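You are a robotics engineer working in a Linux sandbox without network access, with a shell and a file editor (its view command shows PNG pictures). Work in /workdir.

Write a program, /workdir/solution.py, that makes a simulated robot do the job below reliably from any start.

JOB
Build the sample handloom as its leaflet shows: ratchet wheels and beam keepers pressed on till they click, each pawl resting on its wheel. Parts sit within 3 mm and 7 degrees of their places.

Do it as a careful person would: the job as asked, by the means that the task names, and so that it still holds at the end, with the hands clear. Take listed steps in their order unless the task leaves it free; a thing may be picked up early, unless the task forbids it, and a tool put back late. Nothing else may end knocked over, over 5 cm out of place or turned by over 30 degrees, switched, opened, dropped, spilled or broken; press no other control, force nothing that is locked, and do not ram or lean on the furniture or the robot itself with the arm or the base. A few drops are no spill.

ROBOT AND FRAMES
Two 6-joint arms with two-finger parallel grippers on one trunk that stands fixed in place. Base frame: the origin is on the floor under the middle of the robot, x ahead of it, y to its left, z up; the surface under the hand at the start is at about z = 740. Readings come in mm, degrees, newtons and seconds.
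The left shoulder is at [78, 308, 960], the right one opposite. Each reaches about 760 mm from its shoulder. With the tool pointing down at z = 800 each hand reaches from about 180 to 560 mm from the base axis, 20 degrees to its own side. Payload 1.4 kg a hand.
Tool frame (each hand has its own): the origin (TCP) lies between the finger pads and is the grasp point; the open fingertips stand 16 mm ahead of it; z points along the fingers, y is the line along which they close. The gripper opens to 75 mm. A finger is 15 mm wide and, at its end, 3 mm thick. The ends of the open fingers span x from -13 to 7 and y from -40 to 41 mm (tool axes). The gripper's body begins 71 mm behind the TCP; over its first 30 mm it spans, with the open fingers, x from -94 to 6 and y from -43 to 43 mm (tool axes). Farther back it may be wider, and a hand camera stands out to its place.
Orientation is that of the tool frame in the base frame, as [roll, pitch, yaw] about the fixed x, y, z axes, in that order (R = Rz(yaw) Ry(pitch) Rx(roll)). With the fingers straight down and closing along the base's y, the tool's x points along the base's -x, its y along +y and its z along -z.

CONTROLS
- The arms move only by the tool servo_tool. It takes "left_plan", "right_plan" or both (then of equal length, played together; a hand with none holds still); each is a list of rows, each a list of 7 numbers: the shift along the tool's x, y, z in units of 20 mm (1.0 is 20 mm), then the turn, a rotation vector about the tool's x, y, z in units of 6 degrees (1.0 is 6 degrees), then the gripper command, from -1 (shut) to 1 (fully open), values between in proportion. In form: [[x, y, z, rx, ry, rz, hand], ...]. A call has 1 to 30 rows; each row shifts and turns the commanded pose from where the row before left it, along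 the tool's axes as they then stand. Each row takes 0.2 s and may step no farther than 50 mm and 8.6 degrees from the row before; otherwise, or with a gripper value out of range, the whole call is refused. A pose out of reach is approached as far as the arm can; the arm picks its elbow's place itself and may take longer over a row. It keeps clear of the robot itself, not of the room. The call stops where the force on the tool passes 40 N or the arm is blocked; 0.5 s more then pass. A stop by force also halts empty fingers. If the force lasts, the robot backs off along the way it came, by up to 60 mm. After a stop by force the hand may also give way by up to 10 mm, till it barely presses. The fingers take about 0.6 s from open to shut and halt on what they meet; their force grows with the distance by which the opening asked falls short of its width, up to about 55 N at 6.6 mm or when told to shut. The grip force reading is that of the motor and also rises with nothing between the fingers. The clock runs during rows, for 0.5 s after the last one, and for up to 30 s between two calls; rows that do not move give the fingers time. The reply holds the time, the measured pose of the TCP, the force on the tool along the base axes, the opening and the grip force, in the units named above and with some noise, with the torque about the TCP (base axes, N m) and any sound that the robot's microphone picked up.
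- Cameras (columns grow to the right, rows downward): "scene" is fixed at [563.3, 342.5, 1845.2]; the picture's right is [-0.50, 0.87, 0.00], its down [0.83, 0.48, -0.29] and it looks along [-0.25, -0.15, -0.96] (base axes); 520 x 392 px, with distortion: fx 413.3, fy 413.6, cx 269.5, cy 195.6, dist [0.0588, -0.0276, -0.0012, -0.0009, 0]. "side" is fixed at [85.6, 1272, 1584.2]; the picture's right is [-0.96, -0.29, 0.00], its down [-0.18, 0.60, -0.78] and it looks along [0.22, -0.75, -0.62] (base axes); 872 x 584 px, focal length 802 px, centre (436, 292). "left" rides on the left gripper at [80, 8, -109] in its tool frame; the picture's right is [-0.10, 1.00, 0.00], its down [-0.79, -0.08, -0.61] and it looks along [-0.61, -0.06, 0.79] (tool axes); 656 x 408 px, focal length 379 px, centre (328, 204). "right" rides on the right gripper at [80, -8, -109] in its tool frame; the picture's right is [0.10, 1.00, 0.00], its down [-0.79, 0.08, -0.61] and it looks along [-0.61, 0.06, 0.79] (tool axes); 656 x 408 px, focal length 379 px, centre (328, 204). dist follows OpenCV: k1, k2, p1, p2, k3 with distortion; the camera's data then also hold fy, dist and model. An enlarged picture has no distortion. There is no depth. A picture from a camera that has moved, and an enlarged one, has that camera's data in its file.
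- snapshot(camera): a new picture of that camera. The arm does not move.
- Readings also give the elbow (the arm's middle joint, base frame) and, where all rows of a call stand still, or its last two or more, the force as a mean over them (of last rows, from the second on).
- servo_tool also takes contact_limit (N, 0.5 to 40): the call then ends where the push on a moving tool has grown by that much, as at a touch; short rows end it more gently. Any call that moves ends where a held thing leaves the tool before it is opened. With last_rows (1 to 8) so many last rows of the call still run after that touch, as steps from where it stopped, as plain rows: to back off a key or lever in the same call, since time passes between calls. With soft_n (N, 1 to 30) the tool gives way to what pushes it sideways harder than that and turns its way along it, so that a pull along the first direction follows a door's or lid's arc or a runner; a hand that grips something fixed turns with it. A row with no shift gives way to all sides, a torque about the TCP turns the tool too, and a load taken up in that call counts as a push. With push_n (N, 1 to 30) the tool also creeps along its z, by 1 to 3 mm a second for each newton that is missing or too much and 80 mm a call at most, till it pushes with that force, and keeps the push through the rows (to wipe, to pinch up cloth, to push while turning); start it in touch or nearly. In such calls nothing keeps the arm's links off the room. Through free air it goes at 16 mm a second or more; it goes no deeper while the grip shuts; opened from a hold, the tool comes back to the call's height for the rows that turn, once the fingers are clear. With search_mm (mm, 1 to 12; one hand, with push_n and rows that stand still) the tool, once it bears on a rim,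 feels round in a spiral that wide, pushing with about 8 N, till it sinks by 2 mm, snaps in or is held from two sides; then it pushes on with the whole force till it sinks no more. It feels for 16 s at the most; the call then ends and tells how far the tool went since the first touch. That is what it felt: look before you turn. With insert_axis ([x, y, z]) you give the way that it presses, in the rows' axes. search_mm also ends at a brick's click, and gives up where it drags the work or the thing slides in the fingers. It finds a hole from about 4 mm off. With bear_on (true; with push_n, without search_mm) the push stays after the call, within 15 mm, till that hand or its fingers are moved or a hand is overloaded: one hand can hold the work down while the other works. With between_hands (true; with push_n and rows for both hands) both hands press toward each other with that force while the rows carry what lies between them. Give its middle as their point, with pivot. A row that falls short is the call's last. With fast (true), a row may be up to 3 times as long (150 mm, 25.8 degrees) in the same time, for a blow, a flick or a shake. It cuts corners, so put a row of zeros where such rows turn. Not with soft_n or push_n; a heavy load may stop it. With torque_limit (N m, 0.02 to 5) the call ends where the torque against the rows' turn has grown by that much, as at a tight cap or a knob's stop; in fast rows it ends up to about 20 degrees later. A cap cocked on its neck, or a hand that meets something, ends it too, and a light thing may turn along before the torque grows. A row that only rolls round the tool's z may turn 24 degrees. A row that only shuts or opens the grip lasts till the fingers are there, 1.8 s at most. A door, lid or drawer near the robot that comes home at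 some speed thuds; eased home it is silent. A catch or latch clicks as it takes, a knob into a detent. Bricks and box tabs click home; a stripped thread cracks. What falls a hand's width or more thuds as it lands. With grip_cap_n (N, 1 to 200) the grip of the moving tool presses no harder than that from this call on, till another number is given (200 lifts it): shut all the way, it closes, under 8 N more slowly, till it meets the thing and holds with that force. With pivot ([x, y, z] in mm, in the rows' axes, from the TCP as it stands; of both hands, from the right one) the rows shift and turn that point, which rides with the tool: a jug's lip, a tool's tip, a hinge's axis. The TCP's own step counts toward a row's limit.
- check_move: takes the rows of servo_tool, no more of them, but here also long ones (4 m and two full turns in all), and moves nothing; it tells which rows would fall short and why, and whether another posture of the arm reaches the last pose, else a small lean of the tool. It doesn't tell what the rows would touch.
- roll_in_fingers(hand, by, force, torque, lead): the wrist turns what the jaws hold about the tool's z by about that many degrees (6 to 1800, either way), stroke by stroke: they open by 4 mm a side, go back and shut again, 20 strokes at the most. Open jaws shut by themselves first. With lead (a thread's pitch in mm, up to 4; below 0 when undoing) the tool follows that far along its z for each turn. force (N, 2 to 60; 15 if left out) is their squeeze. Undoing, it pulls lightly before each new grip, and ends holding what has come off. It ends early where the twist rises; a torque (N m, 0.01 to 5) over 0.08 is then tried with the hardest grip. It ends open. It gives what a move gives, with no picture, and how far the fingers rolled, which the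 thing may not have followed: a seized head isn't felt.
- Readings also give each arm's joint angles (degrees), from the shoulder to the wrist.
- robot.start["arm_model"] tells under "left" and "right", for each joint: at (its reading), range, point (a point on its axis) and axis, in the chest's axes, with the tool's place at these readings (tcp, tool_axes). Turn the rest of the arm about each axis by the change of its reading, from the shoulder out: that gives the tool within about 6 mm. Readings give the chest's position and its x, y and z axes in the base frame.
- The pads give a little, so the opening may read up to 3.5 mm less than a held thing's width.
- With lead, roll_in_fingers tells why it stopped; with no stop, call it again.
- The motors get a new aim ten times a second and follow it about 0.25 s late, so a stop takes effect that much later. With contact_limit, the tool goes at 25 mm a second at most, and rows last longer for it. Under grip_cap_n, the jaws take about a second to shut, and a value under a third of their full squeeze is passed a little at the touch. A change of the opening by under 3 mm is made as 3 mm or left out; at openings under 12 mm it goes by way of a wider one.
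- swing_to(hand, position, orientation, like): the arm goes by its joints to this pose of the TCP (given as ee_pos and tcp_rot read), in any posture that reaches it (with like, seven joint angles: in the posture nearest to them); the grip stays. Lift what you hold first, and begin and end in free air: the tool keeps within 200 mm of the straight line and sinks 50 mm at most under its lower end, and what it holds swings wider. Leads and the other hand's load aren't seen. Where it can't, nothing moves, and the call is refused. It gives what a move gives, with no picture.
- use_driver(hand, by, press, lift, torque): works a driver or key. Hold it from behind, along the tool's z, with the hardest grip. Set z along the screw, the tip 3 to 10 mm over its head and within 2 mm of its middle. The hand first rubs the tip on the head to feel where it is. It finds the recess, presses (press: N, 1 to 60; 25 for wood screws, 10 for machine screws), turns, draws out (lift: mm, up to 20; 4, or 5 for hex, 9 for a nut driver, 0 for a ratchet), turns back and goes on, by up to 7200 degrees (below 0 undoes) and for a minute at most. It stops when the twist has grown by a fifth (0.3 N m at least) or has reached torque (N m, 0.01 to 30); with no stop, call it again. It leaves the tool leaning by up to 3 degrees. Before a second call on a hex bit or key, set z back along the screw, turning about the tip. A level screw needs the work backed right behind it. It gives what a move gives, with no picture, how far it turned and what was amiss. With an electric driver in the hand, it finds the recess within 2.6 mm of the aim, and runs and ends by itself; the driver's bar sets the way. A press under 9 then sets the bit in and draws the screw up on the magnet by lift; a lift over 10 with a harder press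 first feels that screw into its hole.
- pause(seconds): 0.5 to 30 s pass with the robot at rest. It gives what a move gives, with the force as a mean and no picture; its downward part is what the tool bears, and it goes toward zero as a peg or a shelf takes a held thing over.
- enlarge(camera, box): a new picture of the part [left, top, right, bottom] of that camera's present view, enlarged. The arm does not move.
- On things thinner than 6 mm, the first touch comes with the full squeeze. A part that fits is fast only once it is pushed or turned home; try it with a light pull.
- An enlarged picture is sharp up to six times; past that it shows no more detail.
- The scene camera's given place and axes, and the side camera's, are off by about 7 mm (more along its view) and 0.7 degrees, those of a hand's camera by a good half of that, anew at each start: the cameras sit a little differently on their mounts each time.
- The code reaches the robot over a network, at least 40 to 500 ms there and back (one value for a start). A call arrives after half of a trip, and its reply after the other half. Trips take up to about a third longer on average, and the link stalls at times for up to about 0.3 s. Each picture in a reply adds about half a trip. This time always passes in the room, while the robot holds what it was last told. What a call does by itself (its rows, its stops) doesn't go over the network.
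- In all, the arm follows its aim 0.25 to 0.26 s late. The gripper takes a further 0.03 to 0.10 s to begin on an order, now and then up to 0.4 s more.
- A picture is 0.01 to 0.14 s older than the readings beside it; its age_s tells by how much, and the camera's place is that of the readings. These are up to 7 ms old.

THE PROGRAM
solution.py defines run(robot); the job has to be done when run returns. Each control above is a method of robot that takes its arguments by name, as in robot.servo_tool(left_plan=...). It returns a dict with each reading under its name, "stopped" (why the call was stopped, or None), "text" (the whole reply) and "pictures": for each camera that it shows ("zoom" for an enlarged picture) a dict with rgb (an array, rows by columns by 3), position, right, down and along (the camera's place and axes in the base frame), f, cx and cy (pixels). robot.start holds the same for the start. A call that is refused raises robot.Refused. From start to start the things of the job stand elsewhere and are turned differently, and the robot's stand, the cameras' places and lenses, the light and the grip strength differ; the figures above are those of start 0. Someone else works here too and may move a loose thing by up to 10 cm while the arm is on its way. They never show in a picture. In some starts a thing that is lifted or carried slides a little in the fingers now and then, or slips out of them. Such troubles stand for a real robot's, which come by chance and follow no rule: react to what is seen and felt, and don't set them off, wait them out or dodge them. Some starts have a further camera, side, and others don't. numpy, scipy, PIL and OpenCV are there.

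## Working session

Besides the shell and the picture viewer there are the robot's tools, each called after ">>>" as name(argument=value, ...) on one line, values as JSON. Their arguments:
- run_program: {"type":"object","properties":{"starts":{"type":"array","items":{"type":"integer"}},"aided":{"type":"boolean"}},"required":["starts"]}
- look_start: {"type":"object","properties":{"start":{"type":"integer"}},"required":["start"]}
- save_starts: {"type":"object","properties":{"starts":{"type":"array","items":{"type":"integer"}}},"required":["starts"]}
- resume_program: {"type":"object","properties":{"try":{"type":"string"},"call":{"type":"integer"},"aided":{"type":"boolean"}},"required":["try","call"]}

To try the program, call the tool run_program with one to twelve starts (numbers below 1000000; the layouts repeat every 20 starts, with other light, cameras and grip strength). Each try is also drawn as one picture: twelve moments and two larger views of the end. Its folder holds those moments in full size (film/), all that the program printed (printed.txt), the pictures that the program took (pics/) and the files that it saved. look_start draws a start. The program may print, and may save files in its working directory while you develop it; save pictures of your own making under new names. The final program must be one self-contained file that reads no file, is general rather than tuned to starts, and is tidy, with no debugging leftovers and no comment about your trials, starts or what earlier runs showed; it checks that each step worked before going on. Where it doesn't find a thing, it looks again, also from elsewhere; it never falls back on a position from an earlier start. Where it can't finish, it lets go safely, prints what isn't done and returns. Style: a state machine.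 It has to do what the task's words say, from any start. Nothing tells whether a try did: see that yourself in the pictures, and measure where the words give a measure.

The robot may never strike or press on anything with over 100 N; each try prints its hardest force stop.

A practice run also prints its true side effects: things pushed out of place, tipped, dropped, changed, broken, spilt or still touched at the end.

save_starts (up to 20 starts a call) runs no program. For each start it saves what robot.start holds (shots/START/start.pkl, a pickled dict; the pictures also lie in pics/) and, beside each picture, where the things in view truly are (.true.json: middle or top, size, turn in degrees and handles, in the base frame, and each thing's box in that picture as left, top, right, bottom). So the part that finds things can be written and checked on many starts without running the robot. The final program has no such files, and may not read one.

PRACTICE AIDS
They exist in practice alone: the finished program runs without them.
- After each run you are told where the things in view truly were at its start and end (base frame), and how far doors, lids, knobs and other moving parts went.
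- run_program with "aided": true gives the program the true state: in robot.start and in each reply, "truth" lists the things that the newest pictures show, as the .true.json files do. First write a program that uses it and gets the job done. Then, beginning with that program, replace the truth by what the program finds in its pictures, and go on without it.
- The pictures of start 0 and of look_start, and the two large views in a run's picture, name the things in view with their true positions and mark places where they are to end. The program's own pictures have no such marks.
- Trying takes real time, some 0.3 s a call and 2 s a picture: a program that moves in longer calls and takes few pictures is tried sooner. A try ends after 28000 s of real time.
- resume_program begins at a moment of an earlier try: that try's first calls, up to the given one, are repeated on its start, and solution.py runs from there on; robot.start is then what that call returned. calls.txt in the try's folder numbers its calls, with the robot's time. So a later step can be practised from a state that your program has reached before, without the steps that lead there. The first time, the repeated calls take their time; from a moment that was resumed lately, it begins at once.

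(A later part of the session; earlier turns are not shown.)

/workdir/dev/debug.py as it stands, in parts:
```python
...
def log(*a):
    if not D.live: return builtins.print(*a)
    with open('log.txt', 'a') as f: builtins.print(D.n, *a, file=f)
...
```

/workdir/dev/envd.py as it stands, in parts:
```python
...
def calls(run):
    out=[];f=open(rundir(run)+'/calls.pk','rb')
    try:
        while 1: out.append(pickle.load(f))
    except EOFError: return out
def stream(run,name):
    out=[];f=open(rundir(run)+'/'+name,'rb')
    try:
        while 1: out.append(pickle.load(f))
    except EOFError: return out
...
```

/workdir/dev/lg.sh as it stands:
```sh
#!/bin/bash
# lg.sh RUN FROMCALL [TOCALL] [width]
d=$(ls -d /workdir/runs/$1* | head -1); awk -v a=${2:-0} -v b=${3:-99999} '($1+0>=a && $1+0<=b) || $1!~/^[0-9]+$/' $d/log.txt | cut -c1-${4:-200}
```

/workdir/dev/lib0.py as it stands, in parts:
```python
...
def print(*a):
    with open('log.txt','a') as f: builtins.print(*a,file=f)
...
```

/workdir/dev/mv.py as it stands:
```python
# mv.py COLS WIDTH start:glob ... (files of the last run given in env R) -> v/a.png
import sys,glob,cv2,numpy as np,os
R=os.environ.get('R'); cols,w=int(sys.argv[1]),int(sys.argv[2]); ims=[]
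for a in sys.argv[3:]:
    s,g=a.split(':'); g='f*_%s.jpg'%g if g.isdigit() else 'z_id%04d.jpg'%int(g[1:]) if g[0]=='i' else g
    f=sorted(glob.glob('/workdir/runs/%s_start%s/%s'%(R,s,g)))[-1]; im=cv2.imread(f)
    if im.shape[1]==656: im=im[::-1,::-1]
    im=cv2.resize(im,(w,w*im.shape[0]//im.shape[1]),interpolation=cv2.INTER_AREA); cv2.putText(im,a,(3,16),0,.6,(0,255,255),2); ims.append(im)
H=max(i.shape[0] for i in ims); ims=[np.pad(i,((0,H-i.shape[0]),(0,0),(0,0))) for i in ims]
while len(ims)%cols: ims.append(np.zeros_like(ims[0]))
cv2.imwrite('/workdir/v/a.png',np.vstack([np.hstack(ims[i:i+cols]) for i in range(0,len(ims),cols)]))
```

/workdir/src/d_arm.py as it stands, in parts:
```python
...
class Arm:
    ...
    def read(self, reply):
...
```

```bash
cd /workdir; cat dev/debug.py; bash dev/lg.sh 049_start43 640 830 210
```

```text
# ================================================================ DEV ONLY
import pickle, io, os, time, builtins, traceback, base64, zlib
np.set_printoptions(precision=1, suppress=True, linewidth=200)
_SH = dict(SHAPES); _SH.update(F0=FINGERS[0], F1=FINGERS[1], PALM=PALM, HAND=HAND, L0=LINKS[0], L1=LINKS[1], L2=LINKS[2], TRUNK=TRUNK, SHO=SHOULDERS)
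_ID = {id(v): k for k, v in _SH.items()}
class D: n = 0; robot = None; t0 = time.time(); k = 0; builder = None; clock = 0; live = False; pic = 0
def log(*a):
    if not D.live: return builtins.print(*a)
    with open('log.txt', 'a') as f: builtins.print(D.n, *a, file=f)
class _P(pickle.Pickler):
    def persistent_id(s, o):
        if id(o) in _ID: return 'S' + _ID[id(o)]
        if isinstance(o, Spy): return 'robot'
        if isinstance(o, type) and globals().get(o.__name__) is o: return 'C' + o.__name__
class _U(pickle.Unpickler):
    def persistent_load(s, k): return D.robot if k == 'robot' else _SH[k[1:]] if k[0] == 'S' else globals()[k[1:]]
View.screens = []
def dumps(o):
    b = io.BytesIO(); _P(b, 2).dump(o); return zlib.compress(b.getvalue())
def loads(b): return _U(io.BytesIO(zlib.decompress(b))).load()
def _slim(r): return {k: v for k, v in r.items() if k not in ('pictures', 'arm_model', 'truth')}
class Spy:
    def __init__(s, r): s.r = r; s.start = r.start; s.Refused = r.Refused; s.truth = r.start.get('truth')
    def __getattr__(s, name):
        f = getattr(s.r, name)
        def call(**kw):
            D.n += 1
            r = f(**kw)
            if r.get('truth'): s.truth = r['truth']
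            if r.get('pictures'): D.pic = D.n; open('piclist.txt', 'a').write('%d\n' % D.n)
            D.clock = r.get('clock', D.clock)
            t = r.get('text', '')
            if r.get('stopped'): log('   STOPPED', r['stopped'])
            odd = [l for l in t.split('\n') if not l.startswith(('left_', 'right_', 'chest', 'left j', 'right j', 'clock'))]
            if odd and name == 'servo_tool': log('   TEXT', odd, {k: v for k, v in r.items() if not k.startswith(('left', 'right', 'chest', 'clock', 'text', 'pictures', 'truth'))})
            with open('calls.pk', 'ab') as o: pickle.dump((D.n, name, kw, _slim(r)), o)
            return r
        return call
_read = Arm.read
def _read2(s, r): _read(s, _slim(r))
Arm.read = _read2
def overlay(fit, view, gamma=.7):
    im = np.ascontiguousarray((255 * (view.rgb[:, :, ::-1] / 255) ** gamma).astype(np.uint8))
    for m in fit.marks:
        if m.view is view:
            for p, t in zip(m.pixels, m.trust): cv2.circle(im, tuple(int(round(c * 16)) for c in p), 14, (0, 255, 0) if t > .55 else (0, 0, 255), -1, cv2.LINE_AA, 4)
    return im
_fit = Fit.__init__
def _fit2(s, views, things, scene, freedoms, *a, **k):
    before = {t: t.T for t in list(things) + list(views)}; t0 = time.time()
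    _fit(s, views, things, scene, freedoms, *a, **k)
    D.fit = s
    if getattr(D, 'quiet', False): return
    def mv(t):
        p = apply(before[t], t.shape.middle) if isinstance(t, Thing) else before[t][:3, 3]
        d = untwist(t.T @ inv(before[t]), p); return '%s %.1f' % (d[:3], np.degrees(np.linalg.norm(d[3:])))
    D.k += 1; own = [f.members[0] for f in freedoms if len(f.members) == 1 and f.basis.shape[1] == 6]
    log('   fit', D.k, 'W' if len(a) > 1 and a[:2] == (64, 160) else '', 'sc %.0f' % s.score, 'cam', mv(views[0]), '|', ' | '.join('%s %.2f/%d %s' % (t.name, s.support[t], s.count[t], mv(t) if i < 2 or t in own else '') for i, t in enumerate([t for t in things if s.count[t] or t in own])), '%.1fs' % (time.time() - t0))
    if D.live:
        for i, v in enumerate(views[::-1][:3 if len(views) < 4 and D.n > 33 else 1]): cv2.imwrite('f%04d_%d.jpg' % (D.k, D.pic - i), overlay(s, v), [1, 80])
    D.fit = s
Fit.__init__ = _fit2
_play = Arm.play
def _play2(s, qs, **k):
    ok = _play(s, qs, **k)
    if D.live:
        with open('joints.pk', 'ab') as o: pickle.dump((D.n, s.name, np.array(qs), s.q, s.force, k), o)
    return ok
Arm.play = _play2
_look = World.look
def _look2(s, *a, **k):
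    if D.live: open('look%04d.pk' % (D.n + 1), 'wb').write(dumps((s, a, k)))
    return _look(s, *a, **k)
World.look = _look2
def _wrap(name):
    f = getattr(Builder, name)
    def state(s, *a, **k):
        if D.live:
            open('state%04d_%s.pk' % (D.n, name), 'wb').write(dumps((s, name, D.n, D.k)))
            log('==', name, getattr(getattr(s, 'place', None), 'kind', ''), 'clock %.0f real %.0f' % (D.clock, time.time() - D.t0))
            if STOP and STOP(s, name): raise KeyboardInterrupt
        try: return f(s, *a, **k)
        except Setback as e: log('   SETBACK', e); raise
        finally:
            if name == 'check' and s.part in s.world.built:
                w = s.world; log('   placed', *('%.1f' % v for v in apart(s.part.T, w.base.T @ w.built[s.part])))
                log('   play', ' '.join('%s%s' % (t.name[:4], (inv(w.base.T) @ t.T)[:3, 3] - T[:3, 3]) for t, T in w.built.items() if D.fit.count.get(t, 0) > 30))
    state.__name__ = name
    setattr(Builder, name, state)
import re as _re, inspect as _in
for _n in STATES: _wrap(_n)
def run(robot):
    D.robot = Spy(robot); D.live = True; D.t0 = time.time()
    try:
        if RESUME:
            b, name, D.n, D.k = loads(base64.b64decode(RESUME))
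            D.robot.start = dict(robot.start, pictures={c: dict(p, rgb=np.zeros(p['rgb'], np.uint8)) for c, p in CAMS.items()})
            for old, new in zip(sum(b.steps, []), sum(leaflet_steps(), [])): old.fitting, old.T, old.home, old.settling = new.fitting, new.T, new.home, new.settling
            for p in b.places:
                if p.done and p.kind == 'pawl': b.world.built[p.part] = min(p.home @ kind_of('pawl').alike, key=lambda T: apart(T, b.world.built[p.part])[1])
            for a in b.world.arms: a.__dict__.setdefault('squeeze', 200); a.__dict__.setdefault('width', a.opening)
            b.world.__dict__.setdefault('anchors', {t: t.T for t in b.world.holders})
            for p in b.places: p.__dict__.setdefault('fast', p.done); p.__dict__.setdefault('pressed', False)
            for k, v in dict(setbacks=0, misses=[], rested=None, inspections=0, hauls=0).items(): b.__dict__.setdefault(k, v)
            if 'holding' not in b.__dict__:
                b.holding = next((l for l in [*b.legs, b.giving] if l and l.arm.load), None)
                if name not in ('insert', 'release'): b.insertion = None
            if getattr(b, 'insertion', None) and b.place: b.insertion.fitting = b.place.fitting
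        else:
            b, name = Builder(D.robot), 'rise'
        D.builder = b
        if EXPERIMENT: EXPERIMENT(b, name)
        else: b.run(getattr(b, name))
    except KeyboardInterrupt: log('stopped on purpose')
    except Exception: log(traceback.format_exc()); builtins.print(traceback.format_exc()[-100:])
    log('END clock %.0f real %.0f' % (D.clock, time.time() - D.t0))
def true_of(name,near):
    ts=[t for t in (D.robot.truth or []) if name in t['name']]
    return min(ts,key=lambda t:np.linalg.norm(np.array(t['centre'])-near)) if ts else None
def show(I,tag='',truth=False):
    a=I.arm; R=inv(I.frame)@a.tool@a.grip@inv(I.seated)@I.frame; t=''
    if truth:
        a.robot.snapshot(camera=a.name); t=true_of(a.load.name.split()[-1],a.load.T[:3,3]); t=t and (t['centre'],t['foot_top_z'],t['yaw'],t['tilt'])
    log(tag,'at',I.where(),'tilt',np.degrees(rotvec(R)),'F',a.force@I.frame[:3,:3],t)
def extra(a): return [l for l in a.reply['text'].split('\n') if not l.startswith(('left_','right_','chest','left j','right j'))]

def _trace(name, cls=Insertion):
    f = getattr(cls, name)
    def g(s, *a, **k):
        r = f(s, *a, **k)
        if name == 'lead': show(s, '      L')
        elif name == 'bear': show(s, '      B%.0f%s' % (a[0], np.array(a[1]) if len(a) > 1 else ''))
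        elif name == 'measure': show(s, '    measure shift %s' % s.shift)
        elif name == 'hover': show(s, '    hover %s' % s.signs)
        elif name == 'attempt': log('    ATTEMPT', s.part.name, r)
        return r
    setattr(cls, name, g)
for _n in ('lead', 'bear', 'hover', 'measure', 'attempt'): _trace(_n)
_trace('attempt', Threading)
_cb = Press.bear
def _cb2(s, f):
    _cb(s, f); a = s.arm
    log('      C%d' % f, 'tip', s.where() - s.foothold, 'open', a.opening, 'F', a.force @ s.world.base.T[:3, :3], 'off %.0f %.1f' % apart(a.tool, a.aimed), a.clicked)
Press.bear = _cb2

def _tr(cls, name, fmt):
    f = getattr(cls, name)
    def g(s, *a, **k):
        r = f(s, *a, **k)
        if name == 'guesses': r = list(r)
        log('   ' + name.upper(), fmt(s, r, *a)); return r
    setattr(cls, name, g)
_tr(Search, 'guesses', lambda s, r, v, c: (c, ['%.2f %s' % (x, T[:3, 3]) for x, T in sorted(r, key=lambda g: -g[0])[:1]]))
_tr(Search, 'examine', lambda s, r, g: ('%.2f' % r[0], 'from', g[:3, 3], 'to', r[1][:3, 3], 'up', r[1][2, :3].round(2).tolist()))
_tr(Builder, 'effort', lambda s, r, T: '%s %.0f %.1f' % (T[:2, 3], heading(T), r))
_tr(Planner, 'plan', lambda s, r, *a: '%s %.1f %s' % (s.part.name, r[0], [(l.arm.name, l.ending) for l in r[1]]))

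_ident = Search.identify
def _ident2(s, views, guess):
    live, D.live, quiet = D.live, False, getattr(D, 'quiet', False)
    if live:
        pack = [(dict(v.__dict__, rgb=None), cv2.imencode('.png', v.rgb.round().astype(np.uint8))[1]) for v in views]
        open('ident%04d.pk' % D.n, 'wb').write(dumps((s, pack, guess, D.robot.truth)))
    D.quiet = True; t0 = time.time()
    try:
        r = _ident(s, views, guess); keep = s.part.T; s.polish(views, r[1]); s.part.T = keep
    finally: D.live, D.quiet = live, quiet
    if live:
        log('   ident %.0fs' % (time.time() - t0), [(int((m.trust > .55).sum()), len(m.trust)) for m in D.fit.marks])
        cv2.imwrite('z_id%04d.jpg' % D.n, np.hstack([cv2.resize(overlay(D.fit, v), (int(300 * v.size[0] / v.size[1]), 300)) for v in views]), [1, 80])
    return r
Search.identify = _ident2
646 == weigh wheel clock 932 real 766
647    fit 92  sc 89 cam [-0.4 -0.4 -0.3] 0.1 | fittings tray 0.89/148 [0.5 0.8 0. ] 0.1 | wheel 0.87/158 [-0.9 -0.1 -0.7] 0.6 0.9s
647 == plan wheel clock 932 real 767
647    PLAN wheel 9.0 [('left', 'pass'), ('right', 'place')]
647 == offer wheel clock 932 real 768
649    fit 93  sc 147 cam [-0.2  0.4  0.5] 0.4 | fittings tray 0.67/163 [0.5 2.2 0. ] 0.1 | base 1.00/92 [-0.3 -0.   0. ] 0.1 | pinned side 0.88/75  | warp beam 0.84/25  | wheel 0.94/158 [-0.9 -0.2  0.1] 0.9 0.
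649 == spot wheel clock 938 real 772
652    fit 94  sc 31 cam [-0.1 -0.6 -0.3] 0.1 | wheel 0.94/90 [-0.3  1.4  0.6] 1.2 0.1s
655    fit 95  sc 31 cam [-0.1  0.4  0.6] 0.1 | wheel 0.97/89 [ 0.3  0.2 -0.6] 0.2 0.1s
655 == grasp wheel clock 948 real 778
662 == weigh wheel clock 959 real 784
663    fit 96  sc 21 cam [ 0.2  0.2 -0.3] 0.0 | wheel 0.95/59 [-0.6  0.2 -0.5] 0.9 0.1s
663 == plan wheel clock 959 real 784
663    PLAN wheel 3.1 [('right', 'place')]
663 == carry wheel clock 959 real 784
666    fit 97  sc 232 cam [ 0.8 -3.   1.4] 0.3 | fittings tray 0.54/157 [-0.9  0.8  0. ] 0.0 | base 0.98/84 [0.3 0.6 0. ] 0.1 | plain side 0.83/66  | pinned side 0.93/116  | post 0.53/139  | post 0.82/17  | rai
666 == insert wheel clock 966 real 791
669    fit 98  sc 364 cam [-0.3 -1.2  0.6] 0.2 | fittings tray 0.72/260 [ 1.3 -1.   0. ] 0.0 | base 0.68/115 [-0.7 -0.8  0. ] 0.1 | plain side 0.87/31  | pinned side 0.95/206  | post 0.63/158  | post 0.95/133  
669     measure shift [ 0.5  0.4 -0. ] at [ 0.1  4.1 29.4] tilt [-11.6   0.4  -0.1] F [-1.2 -0.3  6.8] 
671     hover [-1 -1] at [ 0.8  3.2 27. ] tilt [-11.8   0.1  -0.1] F [ 1.1  0.2 -2.4] 
672       L at [ 0.   3.7 25.4] tilt [-11.6  -0.1   0.1] F [-0.7  0.   4. ] 
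673       L at [ 0.   3.  22.2] tilt [-11.9  -0.    0. ] F [-0.6  0.1  4. ] 
674       L at [ 0.2  3.7 21.2] tilt [-12.3   0.   -0.2] F [-0.8  0.4  4.9] 
675       L at [ 0.1  3.1 20. ] tilt [-12.6   0.   -0.2] F [-1.8  0.1  3.5] 
676       B4[0 0] at [-0.9  2.4 13.6] tilt [-10.8   0.2   0.1] F [-1.2  0.4  2.8] 
677       L at [-1.2  4.2 14.1] tilt [-12.6   0.2  -0.4] F [-1.3  0.1  5.9] 
678       B4[0 0] at [-0.9  2.8 12.5] tilt [-11.4   0.2   0. ] F [-3.2 -0.3  8.8] 
679    STOPPED stopped in row 10 (right hand): the arm was blocked (hand on something outside); the commanded pose is now the measured one
679    TEXT ['stops so far: 1', 'stopped in row 10 (right hand): the arm was blocked (hand on something outside); the commanded pose is now the measured one'] {'stopped': 'stopped in row 10 (right hand): the ar
679    SETBACK the right arm was stopped: stopped in row 10 (right hand): the arm was blocked (hand on something outside); the commanded pose is now the measured one
679 == recover wheel clock 987 real 809
680    TEXT ['stops so far: 1'] {'stopped': None, 'stops so far': 1}
681    TEXT ['stops so far: 1'] {'stopped': None, 'stops so far': 1}
682    TEXT ['stops so far: 1'] {'stopped': None, 'stops so far': 1}
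683    TEXT ['stops so far: 1'] {'stopped': None, 'stops so far': 1}
684    TEXT ['stops so far: 1'] {'stopped': None, 'stops so far': 1}
685    TEXT ['stops so far: 1'] {'stopped': None, 'stops so far': 1}
686    fit 99  sc 125 cam [0. 0. 0.] 0.0 | fittings tray 0.84/264 [-1.  -4.5  0. ] 0.1 | shuttle 0.91/56 [-1.  -4.5  0. ] 0.1 | pawl 1.00/26  | pawl 0.98/58  | keeper 0.97/29  | keeper 0.45/33  0.2s
687    fit 100  sc 426 cam [0. 0. 0.] 0.0 | base 0.80/250 [0.2 0.1 0. ] 0.0 | cloth beam 0.77/164 [ 0.2  0.2 -0. ] 0.0 | warp beam 0.83/234  | plain side 0.87/179  | pinned side 0.92/220  | rail 0.87/160  | rai
688    fit 101  sc 120 cam [0. 0. 0.] 0.0 | frame tray 0.76/260 [-0.3 -0.6  0. ] 0.0 | heddle 0.95/151 [-0.3 -0.6  0. ] 0.0 0.2s
688 == weigh wheel clock 995 real 818
689    fit 102  sc 199 cam [-1.2  1.6 -0.2] 0.2 | fittings tray 0.53/156 [-0.1  0.6  0. ] 0.1 | base 0.76/120 [ 0.8 -0.2  0. ] 0.1 | plain side 0.75/53  | pinned side 0.95/132  | post 1.00/11  | post 0.83/6  | 
689 == plan wheel clock 995 real 820
689    PLAN wheel 3.2 [('right', 'place')]
689 == carry wheel clock 995 real 820
690    TEXT ['stops so far: 1'] {'stopped': None, 'stops so far': 1}
691    fit 103  sc 242 cam [ 0.2 -1.4  1.3] 0.3 | fittings tray 0.46/156 [-0.1 -0.2  0. ] 0.1 | base 0.99/70 [-0.4  0.7  0. ] 0.0 | plain side 0.89/73  | pinned side 0.96/103  | post 0.57/160  | post 1.00/16  |
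691 == insert wheel clock 1001 real 824
692    TEXT ['stops so far: 1'] {'stopped': None, 'stops so far': 1}
693    TEXT ['stops so far: 1'] {'stopped': None, 'stops so far': 1}
694    TEXT ['stops so far: 1'] {'stopped': None, 'stops so far': 1}
696    fit 104  sc 347 cam [ 0.4 -1.3 -0.5] 0.3 | fittings tray 0.72/257 [ 0.7 -0.8  0. ] 0.0 | base 0.62/120 [-0.6 -0.5  0. ] 0.1 | plain side 0.82/28  | pinned side 0.93/202  | post 0.71/156  | post 0.95/119 
696     measure shift [ 0.6  1.5 -0. ] at [-1.4  2.5 31. ] tilt [-11.6  -0.2  -0.4] F [ 0.3 -0.7  1.9] 
697    TEXT ['stops so far: 1'] {'stopped': None, 'stops so far': 1}
697     hover [-1 -1] at [ 0.1  3.2 27.2] tilt [-11.8  -0.2  -0.1] F [-1.9  0.5  6.1] 
< truncated lines 229-261 >
...ops so far': 2}
717    fit 109  sc 251 cam [ 0.7 -3.4  1.5] 0.4 | fittings tray 0.50/159 [-0.3  2.8  0. ] 0.2 | base 0.97/73 [-0.6 -1.1  0. ] 0.1 | plain side 0.81/75  | pinned side 0.98/101  | post 0.61/158  | post 1.00/17  |
717 == insert wheel clock 1036 real 862
718    TEXT ['stops so far: 2'] {'stopped': None, 'stops so far': 2}
719    TEXT ['stops so far: 2'] {'stopped': None, 'stops so far': 2}
720    TEXT ['stops so far: 2'] {'stopped': None, 'stops so far': 2}
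722    fit 110  sc 344 cam [-2.   1.1 -0.5] 0.4 | fittings tray 0.70/263 [1.4 1.  0. ] 0.0 | base 0.62/110 [-0.6  1.3  0. ] 0.2 | plain side 0.89/27  | pinned side 0.94/206  | post 0.64/159  | post 0.93/112  | 
722     measure shift [ 0.3  1.2 -0. ] at [-1.4  3.3 29.6] tilt [-11.7  -0.3  -0.6] F [-3.   0.5 10.8] 
723    TEXT ['stops so far: 2'] {'stopped': None, 'stops so far': 2}
723     hover [-1 -1] at [-0.5  3.1 25.8] tilt [-11.7  -0.2  -0.2] F [-1.9  0.3  6.5] 
724    TEXT ['stops so far: 2'] {'stopped': None, 'stops so far': 2}
724       L at [ 0.3  2.4 25.1] tilt [-11.7  -0.2  -0.1] F [-0.4  0.3  2.9] 
725    TEXT ['stops so far: 2'] {'stopped': None, 'stops so far': 2}
725       L at [ 0.1  3.  23.1] tilt [-12.2  -0.2  -0.4] F [-1.8  0.   4.9] 
726    TEXT ['stops so far: 2'] {'stopped': None, 'stops so far': 2}
726       L at [ 0.   3.3 21.3] tilt [-12.5  -0.1  -0.5] F [-3.2  0.3 11.4] 
727    TEXT ['stops so far: 2'] {'stopped': None, 'stops so far': 2}
727       L at [ 0.4  3.6 20.4] tilt [-12.7  -0.1  -0.5] F [-1.1  0.2  3.7] 
728    TEXT ['stops so far: 2'] {'stopped': None, 'stops so far': 2}
728       B4[0 0] at [ 0.5  2.2 17.7] tilt [-11.7  -0.1   0.2] F [-3.4  0.4 14.9] 
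729    TEXT ['stops so far: 2'] {'stopped': None, 'stops so far': 2}
729       B4[0 0] at [ 0.6  4.2 17.4] tilt [-11.8  -0.1   0. ] F [-0.4  0.9  7.1] 
730    TEXT ['stops so far: 2'] {'stopped': None, 'stops so far': 2}
730       B4[0 0] at [ 0.6  4.3 17.4] tilt [-11.8  -0.1   0. ] F [ 0.  -0.5  5.2] 
732    fit 111  sc 310 cam [ 1.5 -1.7 -0.7] 0.7 | fittings tray 0.69/229 [-0.  -0.1  0. ] 0.1 | base 0.80/91 [ 0.2 -0.4  0. ] 0.1 | plain side 0.00/4  | pinned side 0.97/188  | post 0.58/158  | post 0.92/114  |
732     measure shift [ 0.4  5.3 -0. ] at [ 1.6  2.4 17.4] tilt [-12.4  -0.1  -0. ] F [ 0.  -0.5  5.2] 
733    TEXT ['stops so far: 2'] {'stopped': None, 'stops so far': 2}
733       B4[-0. -1.] at [ 1.1  0.7 17.3] tilt [-12.3  -0.1  -0.4] F [0.4 1.6 1. ] 
734    TEXT ['stops so far: 2'] {'stopped': None, 'stops so far': 2}
734       B4[-0.  -2.1] at [ 0.9 -1.3 17.8] tilt [-12.4  -0.3  -0.3] F [ 5.   1.8 -5.9] 
735    TEXT ['stops so far: 2'] {'stopped': None, 'stops so far': 2}
735       B4[-0.  -3.1] at [-0.  -2.7 17.8] tilt [-12.2  -0.2  -0.6] F [-4.2 -0.1 13.7] 
736    TEXT ['stops so far: 2'] {'stopped': None, 'stops so far': 2}
736       B4[-0.  -4.2] at [-0.1 -2.9 17.8] tilt [-12.3  -0.3  -0.8] F [-3.1  0.7 13.8] 
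737    TEXT ['stops so far: 2'] {'stopped': None, 'stops so far': 2}
737       B4[-0.  -5.2] at [-0.4 -3.1 17.6] tilt [-12.2  -0.2  -0.8] F [-1.6  1.5  7.6] 
738    TEXT ['stops so far: 2'] {'stopped': None, 'stops so far': 2}
738       B5[-0.  -0.8] at [ 1.  -0.7 17. ] tilt [-12.1  -0.5  -0.3] F [-0.7  0.3  7.6] 
739    STOPPED stopped in row 6 (right hand): the arm was blocked; the commanded pose is now the measured one
739    TEXT ['stops so far: 3', 'stopped in row 6 (right hand): the arm was blocked; the commanded pose is now the measured one'] {'stopped': 'stopped in row 6 (right hand): the arm was blocked; the commanded p
739    SETBACK the right arm was stopped: stopped in row 6 (right hand): the arm was blocked; the commanded pose is now the measured one
739 == recover wheel clock 1062 real 892
740    TEXT ['stops so far: 3'] {'stopped': None, 'stops so far': 3}
741    TEXT ['stops so far: 3'] {'stopped': None, 'stops so far': 3}
742    TEXT ['stops so far: 3'] {'stopped': None, 'stops so far': 3}
743    TEXT ['stops so far: 3'] {'stopped': None, 'stops so far': 3}
744    TEXT ['stops so far: 3'] {'stopped': None, 'stops so far': 3}
745    TEXT ['stops so far: 3'] {'stopped': None, 'stops so far': 3}
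746    fit 112  sc 123 cam [0. 0. 0.] 0.0 | fittings tray 0.83/269 [-0.9 -4.3  0. ] 0.3 | shuttle 0.91/55 [-0.8 -4.3  0. ] 0.3 | pawl 1.00/25  | pawl 0.98/58  | keeper 1.00/24  | keeper 0.45/33  0.3s
747    fit 113  sc 344 cam [0. 0. 0.] 0.0 | base 0.58/232 [ 0.4 -3.1  0. ] 0.1 | cloth beam 0.60/158 [ 0.4 -2.9 -0. ] 0.1 | warp beam 0.84/225  | plain side 0.34/178  | pinned side 0.90/219  | rail 0.88/160  | 
748    fit 114  sc 169 cam [0. 0. 0.] 0.0 | base 0.88/137 [-1.4  3.   3.2] 0.3 | cloth beam 0.69/65 [-1.4  2.9  3.1] 0.3 | warp beam 0.77/95  | plain side 0.77/71  | pinned side 0.89/82  | rail 0.75/64  | rail 
748    fit 115  sc 164 cam [0. 0. 0.] 0.0 | base 0.90/136 [26.3  3.   3.9] 0.2 | cloth beam 0.71/65 [26.4  3.   3.9] 0.2 | warp beam 0.77/95  | plain side 0.79/71  | pinned side 0.90/82  | rail 0.75/64  | rail 
748    fit 116  sc 53 cam [0. 0. 0.] 0.0 | base 0.27/156 [-2.  -2.   5.6] 1.2 | cloth beam 0.08/64 [-1.1 -0.3  5.1] 1.2 | warp beam 0.24/91  | plain side 0.15/72  | pinned side 0.45/82  | rail 0.16/67  | rail 0
748    fit 117  sc 60 cam [0. 0. 0.] 0.0 | base 0.35/105 [ 4.   2.2 -4. ] 3.8 | cloth beam 0.42/65 [ 1.5  7.1 -4.3] 3.8 | warp beam 0.17/98  | plain side 0.32/71  | pinned side 0.29/82  | rail 0.30/63  | rail 0
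749    fit 118  sc 344 cam [0. 0. 0.] 0.0 | base 0.59/227 [ 1.3 -3.  -0. ] 0.1 | cloth beam 0.63/158 [ 1.3 -3.1  0. ] 0.1 | warp beam 0.84/224  | plain side 0.29/178  | pinned side 0.90/214  | rail 0.92/160  | 
750    fit 119  sc 170 cam [0. 0. 0.] 0.0 | base 0.90/136 [-1.3 -1.1  3. ] 0.3 | cloth beam 0.72/65 [-1.3 -1.1  2.9] 0.3 | warp beam 0.79/95  | plain side 0.79/71  | pinned side 0.90/82  | rail 0.75/64  | rail 
750    fit 120  sc 165 cam [0. 0. 0.] 0.0 | base 0.91/136 [26.4  3.   3.9] 0.2 | cloth beam 0.69/65 [26.4  3.   3.9] 0.2 | warp beam 0.78/95  | plain side 0.77/71  | pinned side 0.91/82  | rail 0.77/64  | rail 
750    fit 121  sc 51 cam [0. 0. 0.] 0.0 | base 0.29/148 [-1.8 -1.8  5.2] 1.1 | cloth beam 0.08/64 [-1.2 -0.3  4.6] 1.1 | warp beam 0.22/90  | plain side 0.12/72  | pinned side 0.44/81  | rail 0.15/67  | rail 0
750    fit 122  sc 61 cam [0. 0. 0.] 0.0 | base 0.37/106 [ 4.5  1.9 -4.9] 3.7 | cloth beam 0.42/65 [ 2.   6.8 -5.3] 3.7 | warp beam 0.15/98  | plain side 0.34/71  | pinned side 0.33/83  | rail 0.29/63  | rail 0
751    fit 123  sc 121 cam [0. 0. 0.] 0.0 | frame tray 0.77/260 [-0.  0.  0.] 0.0 | heddle 0.95/151 [0. 0. 0.] 0.0 0.1s
751 == weigh wheel clock 1070 real 913
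752    fit 124  sc 185 cam [ 0.2  0.2 -0.9] 0.7 | fittings tray 0.63/163 [-0.9  1.7  0. ] 0.4 | base 0.72/136 [ 1.9 -2.6  0. ] 0.1 | plain side 0.68/37  | pinned side 0.95/129  | post 1.00/12  | rail 0.75/48  |
752 == plan wheel clock 1070 real 914
752    PLAN wheel 5.4 [('right', 'place')]
752 == carry wheel clock 1070 real 914
753    TEXT ['stops so far: 3'] {'stopped': None, 'stops so far': 3}
754    fit 125  sc 242 cam [-0.7 -3.9  1.6] 0.4 | fittings tray 0.50/162 [0.7 0.1 0. ] 0.1 | base 0.97/77 [0.2 0.2 0. ] 0.2 | plain side 0.83/71  | pinned side 0.95/109  | post 0.57/160  | post 0.89/18  | rail 
754 == insert wheel clock 1078 real 918
755    TEXT ['stops so far: 3'] {'stopped': None, 'stops so far': 3}
756    TEXT ['stops so far: 3'] {'stopped': None, 'stops so far': 3}
757    TEXT ['stops so far: 3'] {'stopped': None, 'stops so far': 3}
759    fit 126  sc 362 cam [-0.6  1.4 -0.1] 0.1 | fittings tray 0.71/267 [ 0.7 -2.2  0. ] 0.2 | base 0.66/110 [-1.4  2.9  0. ] 0.3 | plain side 0.81/31  | pinned side 0.95/212  | post 0.63/153  | post 0.97/126 
759     measure shift [0.2 0.6 0. ] at [ 0.6  2.9 31. ] tilt [-11.7  -0.4   0.3] F [-0.5  1.3  2.1] 
760    TEXT ['stops so far: 3'] {'stopped': None, 'stops so far': 3}
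760     hover [-1 -1] at [ 0.6  3.7 26.3] tilt [-12.   -0.3   0.1] F [-3.   0.5  4.6] 
761    TEXT ['stops so far: 3'] {'stopped': None, 'stops so far': 3}
761       L at [ 1.4  3.4 25.4] tilt [-11.9  -0.2   0.1] F [-1.7  0.1  3. ] 
762    TEXT ['stops so far: 3'] {'stopped': None, 'stops so far': 3}
762       L at [ 0.3  2.5 22.1] tilt [-12.2  -0.2  -0.1] F [-2.5 -0.4  8.4] 
763    TEXT ['stops so far: 3'] {'stopped': None, 'stops so far': 3}
763       L at [-0.2  3.5 20.8] tilt [-12.3  -0.2  -0.1] F [-0.1 -0.3  4.3] 
764    TEXT ['stops so far: 3'] {'stopped': None, 'stops so far': 3}
764       L at [-0.5  3.5 20.2] tilt [-12.7  -0.2  -0.2] F [-0.6  0.3  5.9] 
765    TEXT ['stops so far: 3'] {'stopped': None, 'stops so far': 3}
765       B4[0 0] at [ 0.4  2.7 17.8] tilt [-11.7  -0.2   0.3] F [-1.7  0.4  8.1] 
766    TEXT ['stops so far: 3'] {'stopped': None, 'stops so far': 3}
766       B4[0 0] at [ 0.5  3.6 17.5] tilt [-11.9  -0.2   0.2] F [-3.  -0.6 15.2] 
767    TEXT ['stops so far: 3'] {'stopped': None, 'stops so far': 3}
767       B4[0 0] at [ 0.5  3.9 17.4] tilt [-11.9  -0.2   0.2] F [-2.   0.2  6.3] 
769    fit 127  sc 311 cam [ 1.5 -1.7 -0.7] 0.5 | fittings tray 0.63/231 [-0.  0.  0.] 0.0 | base 0.81/89 [ 0.  -0.3  0. ] 0.0 | plain side 0.40/5  | pinned side 0.95/185  | post 0.57/158  | post 0.92/110  | ra
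769     measure shift [0.2 5.1 0. ] at [ 1.1  2.  17.5] tilt [-12.5  -0.    1. ] F [-2.   0.2  6.3] 
770    TEXT ['stops so far: 3'] {'stopped': None, 'stops so far': 3}
770       B4[-0. -1.] at [ 0.7  1.1 17.3] tilt [-12.1  -0.1   0.2] F [ 1.8  1.  -2.1] 
771    TEXT ['stops so far: 3'] {'stopped': None, 'stops so far': 3}
771       B4[-0.  -2.1] at [ 0.5 -1.7 18.1] tilt [-12.4  -0.1  -0.2] F [-4.  -0.3 12.4] 
772    TEXT ['stops so far: 3'] {'stopped': None, 'stops so far': 3}
772       B4[-0.  -3.1] at [ 0.1 -3.8 18.2] tilt [-12.3  -0.1  -0.5] F [-3.7  0.3 13.3] 
773    TEXT ['stops so far: 3'] {'stopped': None, 'stops so far': 3}
773       B4[-0.  -4.2] at [ 0.  -3.8 18. ] tilt [-12.2  -0.1  -0.4] F [ 1.4  3.3 -0.5] 
774    TEXT ['stops so far: 3'] {'stopped': None, 'stops so far': 3}
774       B4[-0.  -5.2] at [-0.2 -3.9 18. ] tilt [-12.2  -0.2  -0.6] F [0.1 3.5 1.1] 
775    TEXT ['stops so far: 3'] {'stopped': None, 'stops so far': 3}
775       B5[-0.  -0.8] at [ 0.9 -1.3 16.9] tilt [-11.8  -0.2  -0.1] F [ 5.2 -0.1 -7.2] 
776    STOPPED stopped in row 6 (right hand): the arm was blocked; the commanded pose is now the measured one
776    TEXT ['stops so far: 4', 'stopped in row 6 (right hand): the arm was blocked; the commanded pose is now the measured one'] {'stopped': 'stopped in row 6 (right hand): the arm was blocked; the commanded p
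776    SETBACK the right arm was stopped: stopped in row 6 (right hand): the arm was blocked; the commanded pose is now the measured one
776 == recover wheel clock 1104 real 945
777    TEXT ['stops so far: 4'] {'stopped': None, 'stops so far': 4}
778    TEXT ['stops so far: 4'] {'stopped': None, 'stops so far': 4}
779    TEXT ['stops so far: 4'] {'stopped': None, 'stops so far': 4}
780    TEXT ['stops so far: 4'] {'stopped': None, 'stops so far': 4}
781    TEXT ['stops so far: 4'] {'stopped': None, 'stops so far': 4}
782    TEXT ['stops so far: 4'] {'stopped': None, 'stops so far': 4}
783    fit 128  sc 117 cam [0. 0. 0.] 0.0 | fittings tray 0.82/267 [-0.4  0.2  0. ] 0.0 | shuttle 0.87/53 [-0.4  0.2  0. ] 0.0 | pawl 1.00/17  | pawl 0.97/58  | keeper 1.00/18  | keeper 0.45/33  0.2s
784    fit 129  sc 358 cam [0. 0. 0.] 0.0 | base 0.62/234 [ 0.4 -2.6  0. ] 0.2 | cloth beam 0.72/159 [ 0.4 -2.3  0. ] 0.2 | warp beam 0.84/225  | plain side 0.44/178  | pinned side 0.89/221  | rail 0.90/160  | 
785    fit 130  sc 120 cam [0. 0. 0.] 0.0 | frame tray 0.77/260 [ 0. -0.  0.] 0.0 | heddle 0.95/151 [ 0. -0.  0.] 0.0 0.1s
785 == weigh wheel clock 1112 real 954
786    fit 131  sc 186 cam [ 0.1  0.5 -1.4] 0.7 | fittings tray 0.69/161 [-0.7  2.   0. ] 0.4 | base 0.72/136 [ 0.6 -0.1  0. ] 0.0 | plain side 0.78/32  | pinned side 0.92/131  | post 0.83/12  | rail 0.78/45  |
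786 == plan wheel clock 1112 real 955
786    PLAN wheel 3.5 [('right', 'place')]
786 == carry wheel clock 1112 real 955
787    TEXT ['stops so far: 4'] {'stopped': None, 'stops so far': 4}
788    fit 132  sc 243 cam [ 0.5 -4.3  1.6] 0.3 | fittings tray 0.50/163 [0.3 0.3 0. ] 0.2 | base 0.97/80 [-0.6  0.7  0. ] 0.0 | plain side 0.80/69  | pinned side 1.00/114  | post 0.49/160  | post 0.80/20  | ra
788 == insert wheel clock 1115 real 958
789    TEXT ['stops so far: 4'] {'stopped': None, 'stops so far': 4}
790    TEXT ['stops so far: 4'] {'stopped': None, 'stops so far': 4}
791    TEXT ['stops so far: 4'] {'stopped': None, 'stops so far': 4}
793    fit 133  sc 352 cam [-0.2  1.  -1.2] 0.2 | fittings tray 0.69/265 [ 0.9 -2.6  0. ] 0.2 | base 0.61/112 [-0.7  2.4  0. ] 0.2 | plain side 0.86/28  | pinned side 0.94/205  | post 0.71/154  | post 0.92/109 
793     measure shift [0.1 1.2 0. ] at [-1.1  2.2 31. ] tilt [-11.5  -0.3   0.1] F [ 3.8 -0.6 -7.8] 
794    TEXT ['stops so far: 4'] {'stopped': None, 'stops so far': 4}
794     hover [-1 -1] at [-1.3  2.8 26.5] tilt [-12.   0.   0.] F [-3.1  0.  11.2] 
795    TEXT ['stops so far: 4'] {'stopped': None, 'stops so far': 4}
795       L at [ 0.8  3.6 26.1] tilt [-11.8   0.1   0. ] F [-0.6  0.3  3.2] 
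796    TEXT ['stops so far: 4'] {'stopped': None, 'stops so far': 4}
796       L at [ 0.2  3.3 22.5] tilt [-12.    0.1  -0. ] F [-0.9  0.8  3.1] 
797    TEXT ['stops so far: 4'] {'stopped': None, 'stops so far': 4}
797       L at [-0.7  2.7 22. ] tilt [-12.6   0.1  -0.3] F [-0.6  0.6  5.8] 
798    TEXT ['stops so far: 4'] {'stopped': None, 'stops so far': 4}
798       L at [-0.5  2.9 21.8] tilt [-13.    0.1  -0.4] F [-1.3  0.6  5.6] 
799    TEXT ['stops so far: 4'] {'stopped': None, 'stops so far': 4}
799       L at [-0.4  3.1 21.4] tilt [-13.4   0.2  -0.6] F [-1.   0.7  5. ] 
800    TEXT ['stops so far: 4'] {'stopped': None, 'stops so far': 4}
800       B4[0 0] at [-1.1  1.1 13.9] tilt [-10.9  -0.2   0. ] F [ 2.5  0.6 -3.9] 
801    TEXT ['stops so far: 4'] {'stopped': None, 'stops so far': 4}
801       L at [-0.6  4.9 13.9] tilt [-12.4  -0.1  -0.3] F [ 0.5  1.5 -2.4] 
802    TEXT ['stops so far: 4'] {'stopped': None, 'stops so far': 4}
802       L at [-1.   5.9 13.2] tilt [-12.7  -0.   -0.4] F [ 3.9  1.7 -6.9] 
803    TEXT ['stops so far: 4'] {'stopped': None, 'stops so far': 4}
803       B4[0 0] at [-0.4  4.4 12. ] tilt [-11.9  -0.2   0. ] F [-2.1  1.  10. ] 
804    STOPPED stopped in row 10 (right hand): the arm was blocked (hand on something outside); the commanded pose is now the measured one
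804    TEXT ['stops so far: 5', 'stopped in row 10 (right hand): the arm was blocked (hand on something outside); the commanded pose is now the measured one'] {'stopped': 'stopped in row 10 (right hand): the ar
804    SETBACK the right arm was stopped: stopped in row 10 (right hand): the arm was blocked (hand on something outside); the commanded pose is now the measured one
804 == recover wheel clock 1139 real 981
804 stopped on purpose
804 END clock 1139 real 981
```

```bash
cd /workdir; sed -i "s/if odd and name == 'servo_tool'/odd = [l for l in odd if not l.startswith(('stops so far', 'stopped in'))]\n            if odd and name == 'servo_tool'/" dev/debug.py; cat > dev/t.py <<'E'
exec(open('/workdir/dev/envd.py').read())
for n,name,qs,q,F,k in stream('049_start43','joints.pk'):
    if n in (677,678,737,738,802,803): print(n,name,len(qs),qs[-1],q,F)
for n,name,kw,r in calls('049_start43'):
    if n in (678,679,738,739,804):
        print(n,np.array(kw['right_plan']).sum(0)*[20,20,20,6,6,6,0], r['right_joint angles'], r['right_ee_pos'], r['right_tcp_rot'], r['right_contact_force'], r['right_moment'], r['right_elbow'])
E
python3 dev/t.py
```

```text
677 right 7 [ 73.7  57.3  51.5  65.6 -27.7 -63.8] [ 73.6  57.1  51.7  66.2 -27.5 -63.5] [-0.7 -6.   0.1]
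678 right 6 [ 74.1  55.9  52.8  60.5 -26.3 -64.6] [ 73.6  55.6  54.6  63.5 -27.4 -63.4] [-2.4 -9.1 -0.3]
737 right 1 [ 73.5  56.2  55.9  58.6 -24.3 -64.4] [ 72.9  55.7  55.4  63.4 -26.4 -63.5] [-0.9 -7.7  1.5]
738 right 6 [ 73.9  54.5  55.   57.3 -24.7 -64.9] [ 72.9  55.6  55.1  63.6 -26.8 -63.8] [ 0.  -7.6  0.3]
802 right 2 [ 73.2  60.   46.   69.  -25.7 -63.6] [ 73.   59.6  45.8  70.4 -25.6 -63.5] [3.3 7.2 1.7]
803 right 5 [ 73.5  57.9  48.3  63.6 -24.2 -64.3] [ 73.1  58.5  48.2  68.2 -25.7 -63.7] [ -1.2 -10.2   1. ]
678 [-4.3 19.9 -6.8 -5.  -0.8  2.8 -0. ] [73.6, 55.6, 0.0, 54.6, 63.5, 117.4, 63.4] [239.8, 163.4, 840.2] [-173.1, 27.3, -169.7] [-2.4, -9.1, -0.3] [-0.11, 0.01, -0.06] [127.0, -71.9, 1109.0]
679 [-10.4  31.4 -16.8 -17.8  -1.    7.7  -0. ] [72.0, 42.8, 0.0, 77.8, 42.2, 113.3, 61.8] [240.7, 159.1, 843.1] [174.7, 28.2, -174.7] [0.2, -0.4, 0.5] [-0.14, -0.01, 0.01] [121.9, -110.0, 1154.0]
738 [-11.6  13.4 -16.6  -3.2  -1.8   1.6  -0. ] [72.9, 55.6, 0.0, 55.2, 63.5, 116.8, 63.8] [242.6, 159.4, 837.6] [-173.0, 26.5, -170.6] [0.0, -7.6, 0.3] [-0.09, -0.1, -0.03] [129.9, -73.0, 1108.7]
739 [ -4.5  -4.2  -6.7 -10.8  -0.3   4.2  -0. ] [71.3, 42.3, 0.0, 79.7, 42.3, 113.4, 62.1] [243.9, 147.6, 837.9] [176.1, 27.6, -175.1] [-0.6, -0.3, 0.0] [-0.06, -0.01, -0.02] [123.0, -113.1, 1154.9]
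804 [-10.   30.7 -17.  -18.   -1.1   7.   -0. ] [71.4, 44.2, 0.0, 75.0, 44.8, 111.6, 61.7] [241.5, 160.4, 842.9] [175.2, 26.2, -174.5] [0.3, 0.1, -0.1] [-0.17, -0.02, 0.02] [125.0, -106.9, 1149.0]
```

```bash
cd /workdir; ls runs/049_start43/f01{08,09,10,11}* ; R=049 python3 dev/mv.py 3 520 43:730 43:731 43:732
```

```text
runs/049_start43/f0108_715.jpg
runs/049_start43/f0109_717.jpg
runs/049_start43/f0110_721.jpg
runs/049_start43/f0110_722.jpg
runs/049_start43/f0111_731.jpg
runs/049_start43/f0111_732.jpgTraceback (most recent call last):
  File "/workdir/dev/mv.py", line 6, in <module>
    f=sorted(glob.glob('/workdir/runs/%s_start%s/%s'%(R,s,g)))[-1]; im=cv2.imread(f)
      ~~~~~~~~~~~~~~~~~~~~~~~~~~~~~~~~~~~~~~~~~~~~~~~~~~~~~~~~^^^^
IndexError: list index out of range
```

View /workdir/v/a.png

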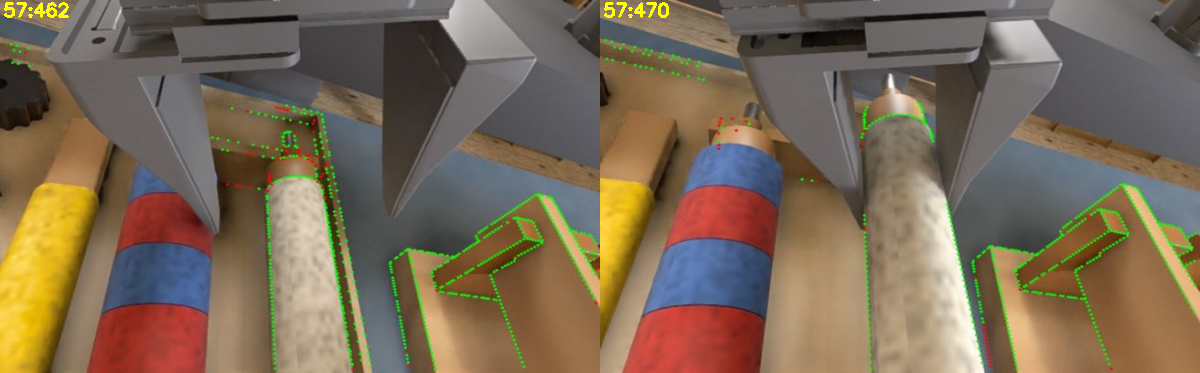

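```bash
cd /workdir; R=049 python3 dev/mv.py 2 700 43:731 43:732; grep -E "^(66[0-9]|67[0-9]) " runs/049_start43/log.txt | grep -E "fit 9[78]" | cut -c1-600; ls runs/049_start43 | grep -v -E "^(f0|state|look)"; ls runs/049_start43/film
```

```text
666    fit 97  sc 232 cam [ 0.8 -3.   1.4] 0.3 | fittings tray 0.54/157 [-0.9  0.8  0. ] 0.0 | base 0.98/84 [0.3 0.6 0. ] 0.1 | plain side 0.83/66  | pinned side 0.93/116  | post 0.53/139  | post 0.82/17  | rail 0.88/129  | rail 0.91/22  | cloth beam 0.84/99  | warp beam 0.84/88  | wheel 0.88/60 [-0.9 -2.7  1. ] 1.1 1.0s
669    fit 98  sc 364 cam [-0.3 -1.2  0.6] 0.2 | fittings tray 0.72/260 [ 1.3 -1.   0. ] 0.0 | base 0.68/115 [-0.7 -0.8  0. ] 0.1 | plain side 0.87/31  | pinned side 0.95/206  | post 0.63/158  | post 0.95/133  | rail 0.89/260  | rail 0.75/4  | cloth beam 0.69/157  | warp beam 0.74/50  | wheel 0.97/60 [-1.3 -1.   0.5] 0.1 1.8s
calls.pk
calls.txt
film
film.png
joints.pk
log.txt
piclist.txt
pics
printed.txt
solution.py
00_0s.png
01_48s.png
02_100s.png
03_142s.png
04_198s.png
05_276s.png
06_383s.png
07_526s.png
08_722s.png
09_845s.png
10_988s.png
11_1139s.png
```

View /workdir/v/a.png

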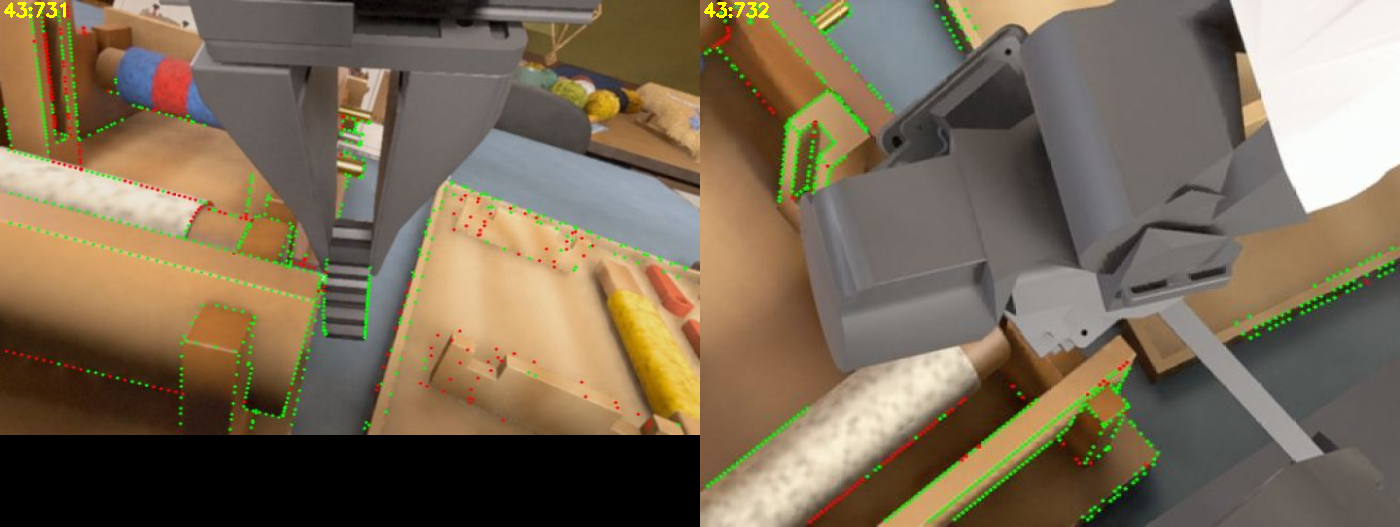

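```bash
cd /workdir; cat > dev/t.py <<'E'
exec(open('/workdir/dev/envd.py').read())
import re
for d in sorted(glob.glob('/workdir/runs/0[1-4]*')):
    if not os.path.exists(d+'/log.txt') or 'blocked' not in open(d+'/log.txt').read(): continue
    run=os.path.basename(d); cs=calls(run); prev=None
    for n,name,kw,r in cs:
        if r.get('stopped') and 'blocked' in r['stopped'] and prev:
            side='left' if 'left_plan' in kw else 'right'; p=np.array(kw[side+'_plan'])
            dq=np.array(r[side+'_joint angles'])-np.array(prev[side+'_joint angles'])
            print(run,n,len(p),re.findall(r'row (\d+)',r['stopped']),'out' if 'outside' in r['stopped'] else '',p.sum(0)[:6]*[20,20,20,6,6,6],'dq',dq,'dt %.1f'%(r['clock']-prev['clock']))
        if 'clock' in r and 'left_joint angles' in r: prev=r
E
python3 dev/t.py | tail -30
```

```text
018_start15 216 7 ['7']  [-1.1 25.7 -5.3 -5.   0.1  2. ] dq [-0.2  0.5  0.  -0.6  1.  -0.2  0.1] dt 2.7
032_start0 1032 4 ['4']  [-37.1 -19.4  -1.6   1.4  -6.6  -2.4] dq [-1.9 -0.8  0.   1.8 -1.6  0.  -4.6] dt 1.8
033_start0 1094 10 ['6']  [26.3  9.  24.7 -2.3  4.5  1.3] dq [-0.2 -1.6  0.   1.5 -2.6 -1.8  0.2] dt 1.6
049_start43 679 10 ['10'] out [-10.4  31.4 -16.8 -17.8  -1.    7.7] dq [ -1.6 -12.8   0.   23.2 -21.3  -4.1  -1.6] dt 3.2
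049_start43 705 10 ['10'] out [-10.2  31.4 -16.8 -17.9  -1.1   7.4] dq [ -1.7 -13.5   0.   24.5 -21.7  -4.   -1.7] dt 3.2
049_start43 739 6 ['6']  [ -4.5  -4.2  -6.7 -10.8  -0.3   4.2] dq [ -1.6 -13.3   0.   24.5 -21.2  -3.4  -1.7] dt 2.4
049_start43 776 6 ['6']  [ -4.5  -4.1  -6.8 -10.9  -0.3   4. ] dq [ -1.8 -13.2   0.   24.5 -21.1  -3.7  -1.8] dt 2.4
049_start43 804 10 ['10'] out [-10.   30.7 -17.  -18.   -1.1   7. ] dq [ -1.7 -14.3   0.   26.8 -23.5  -4.   -2. ] dt 3.2
```

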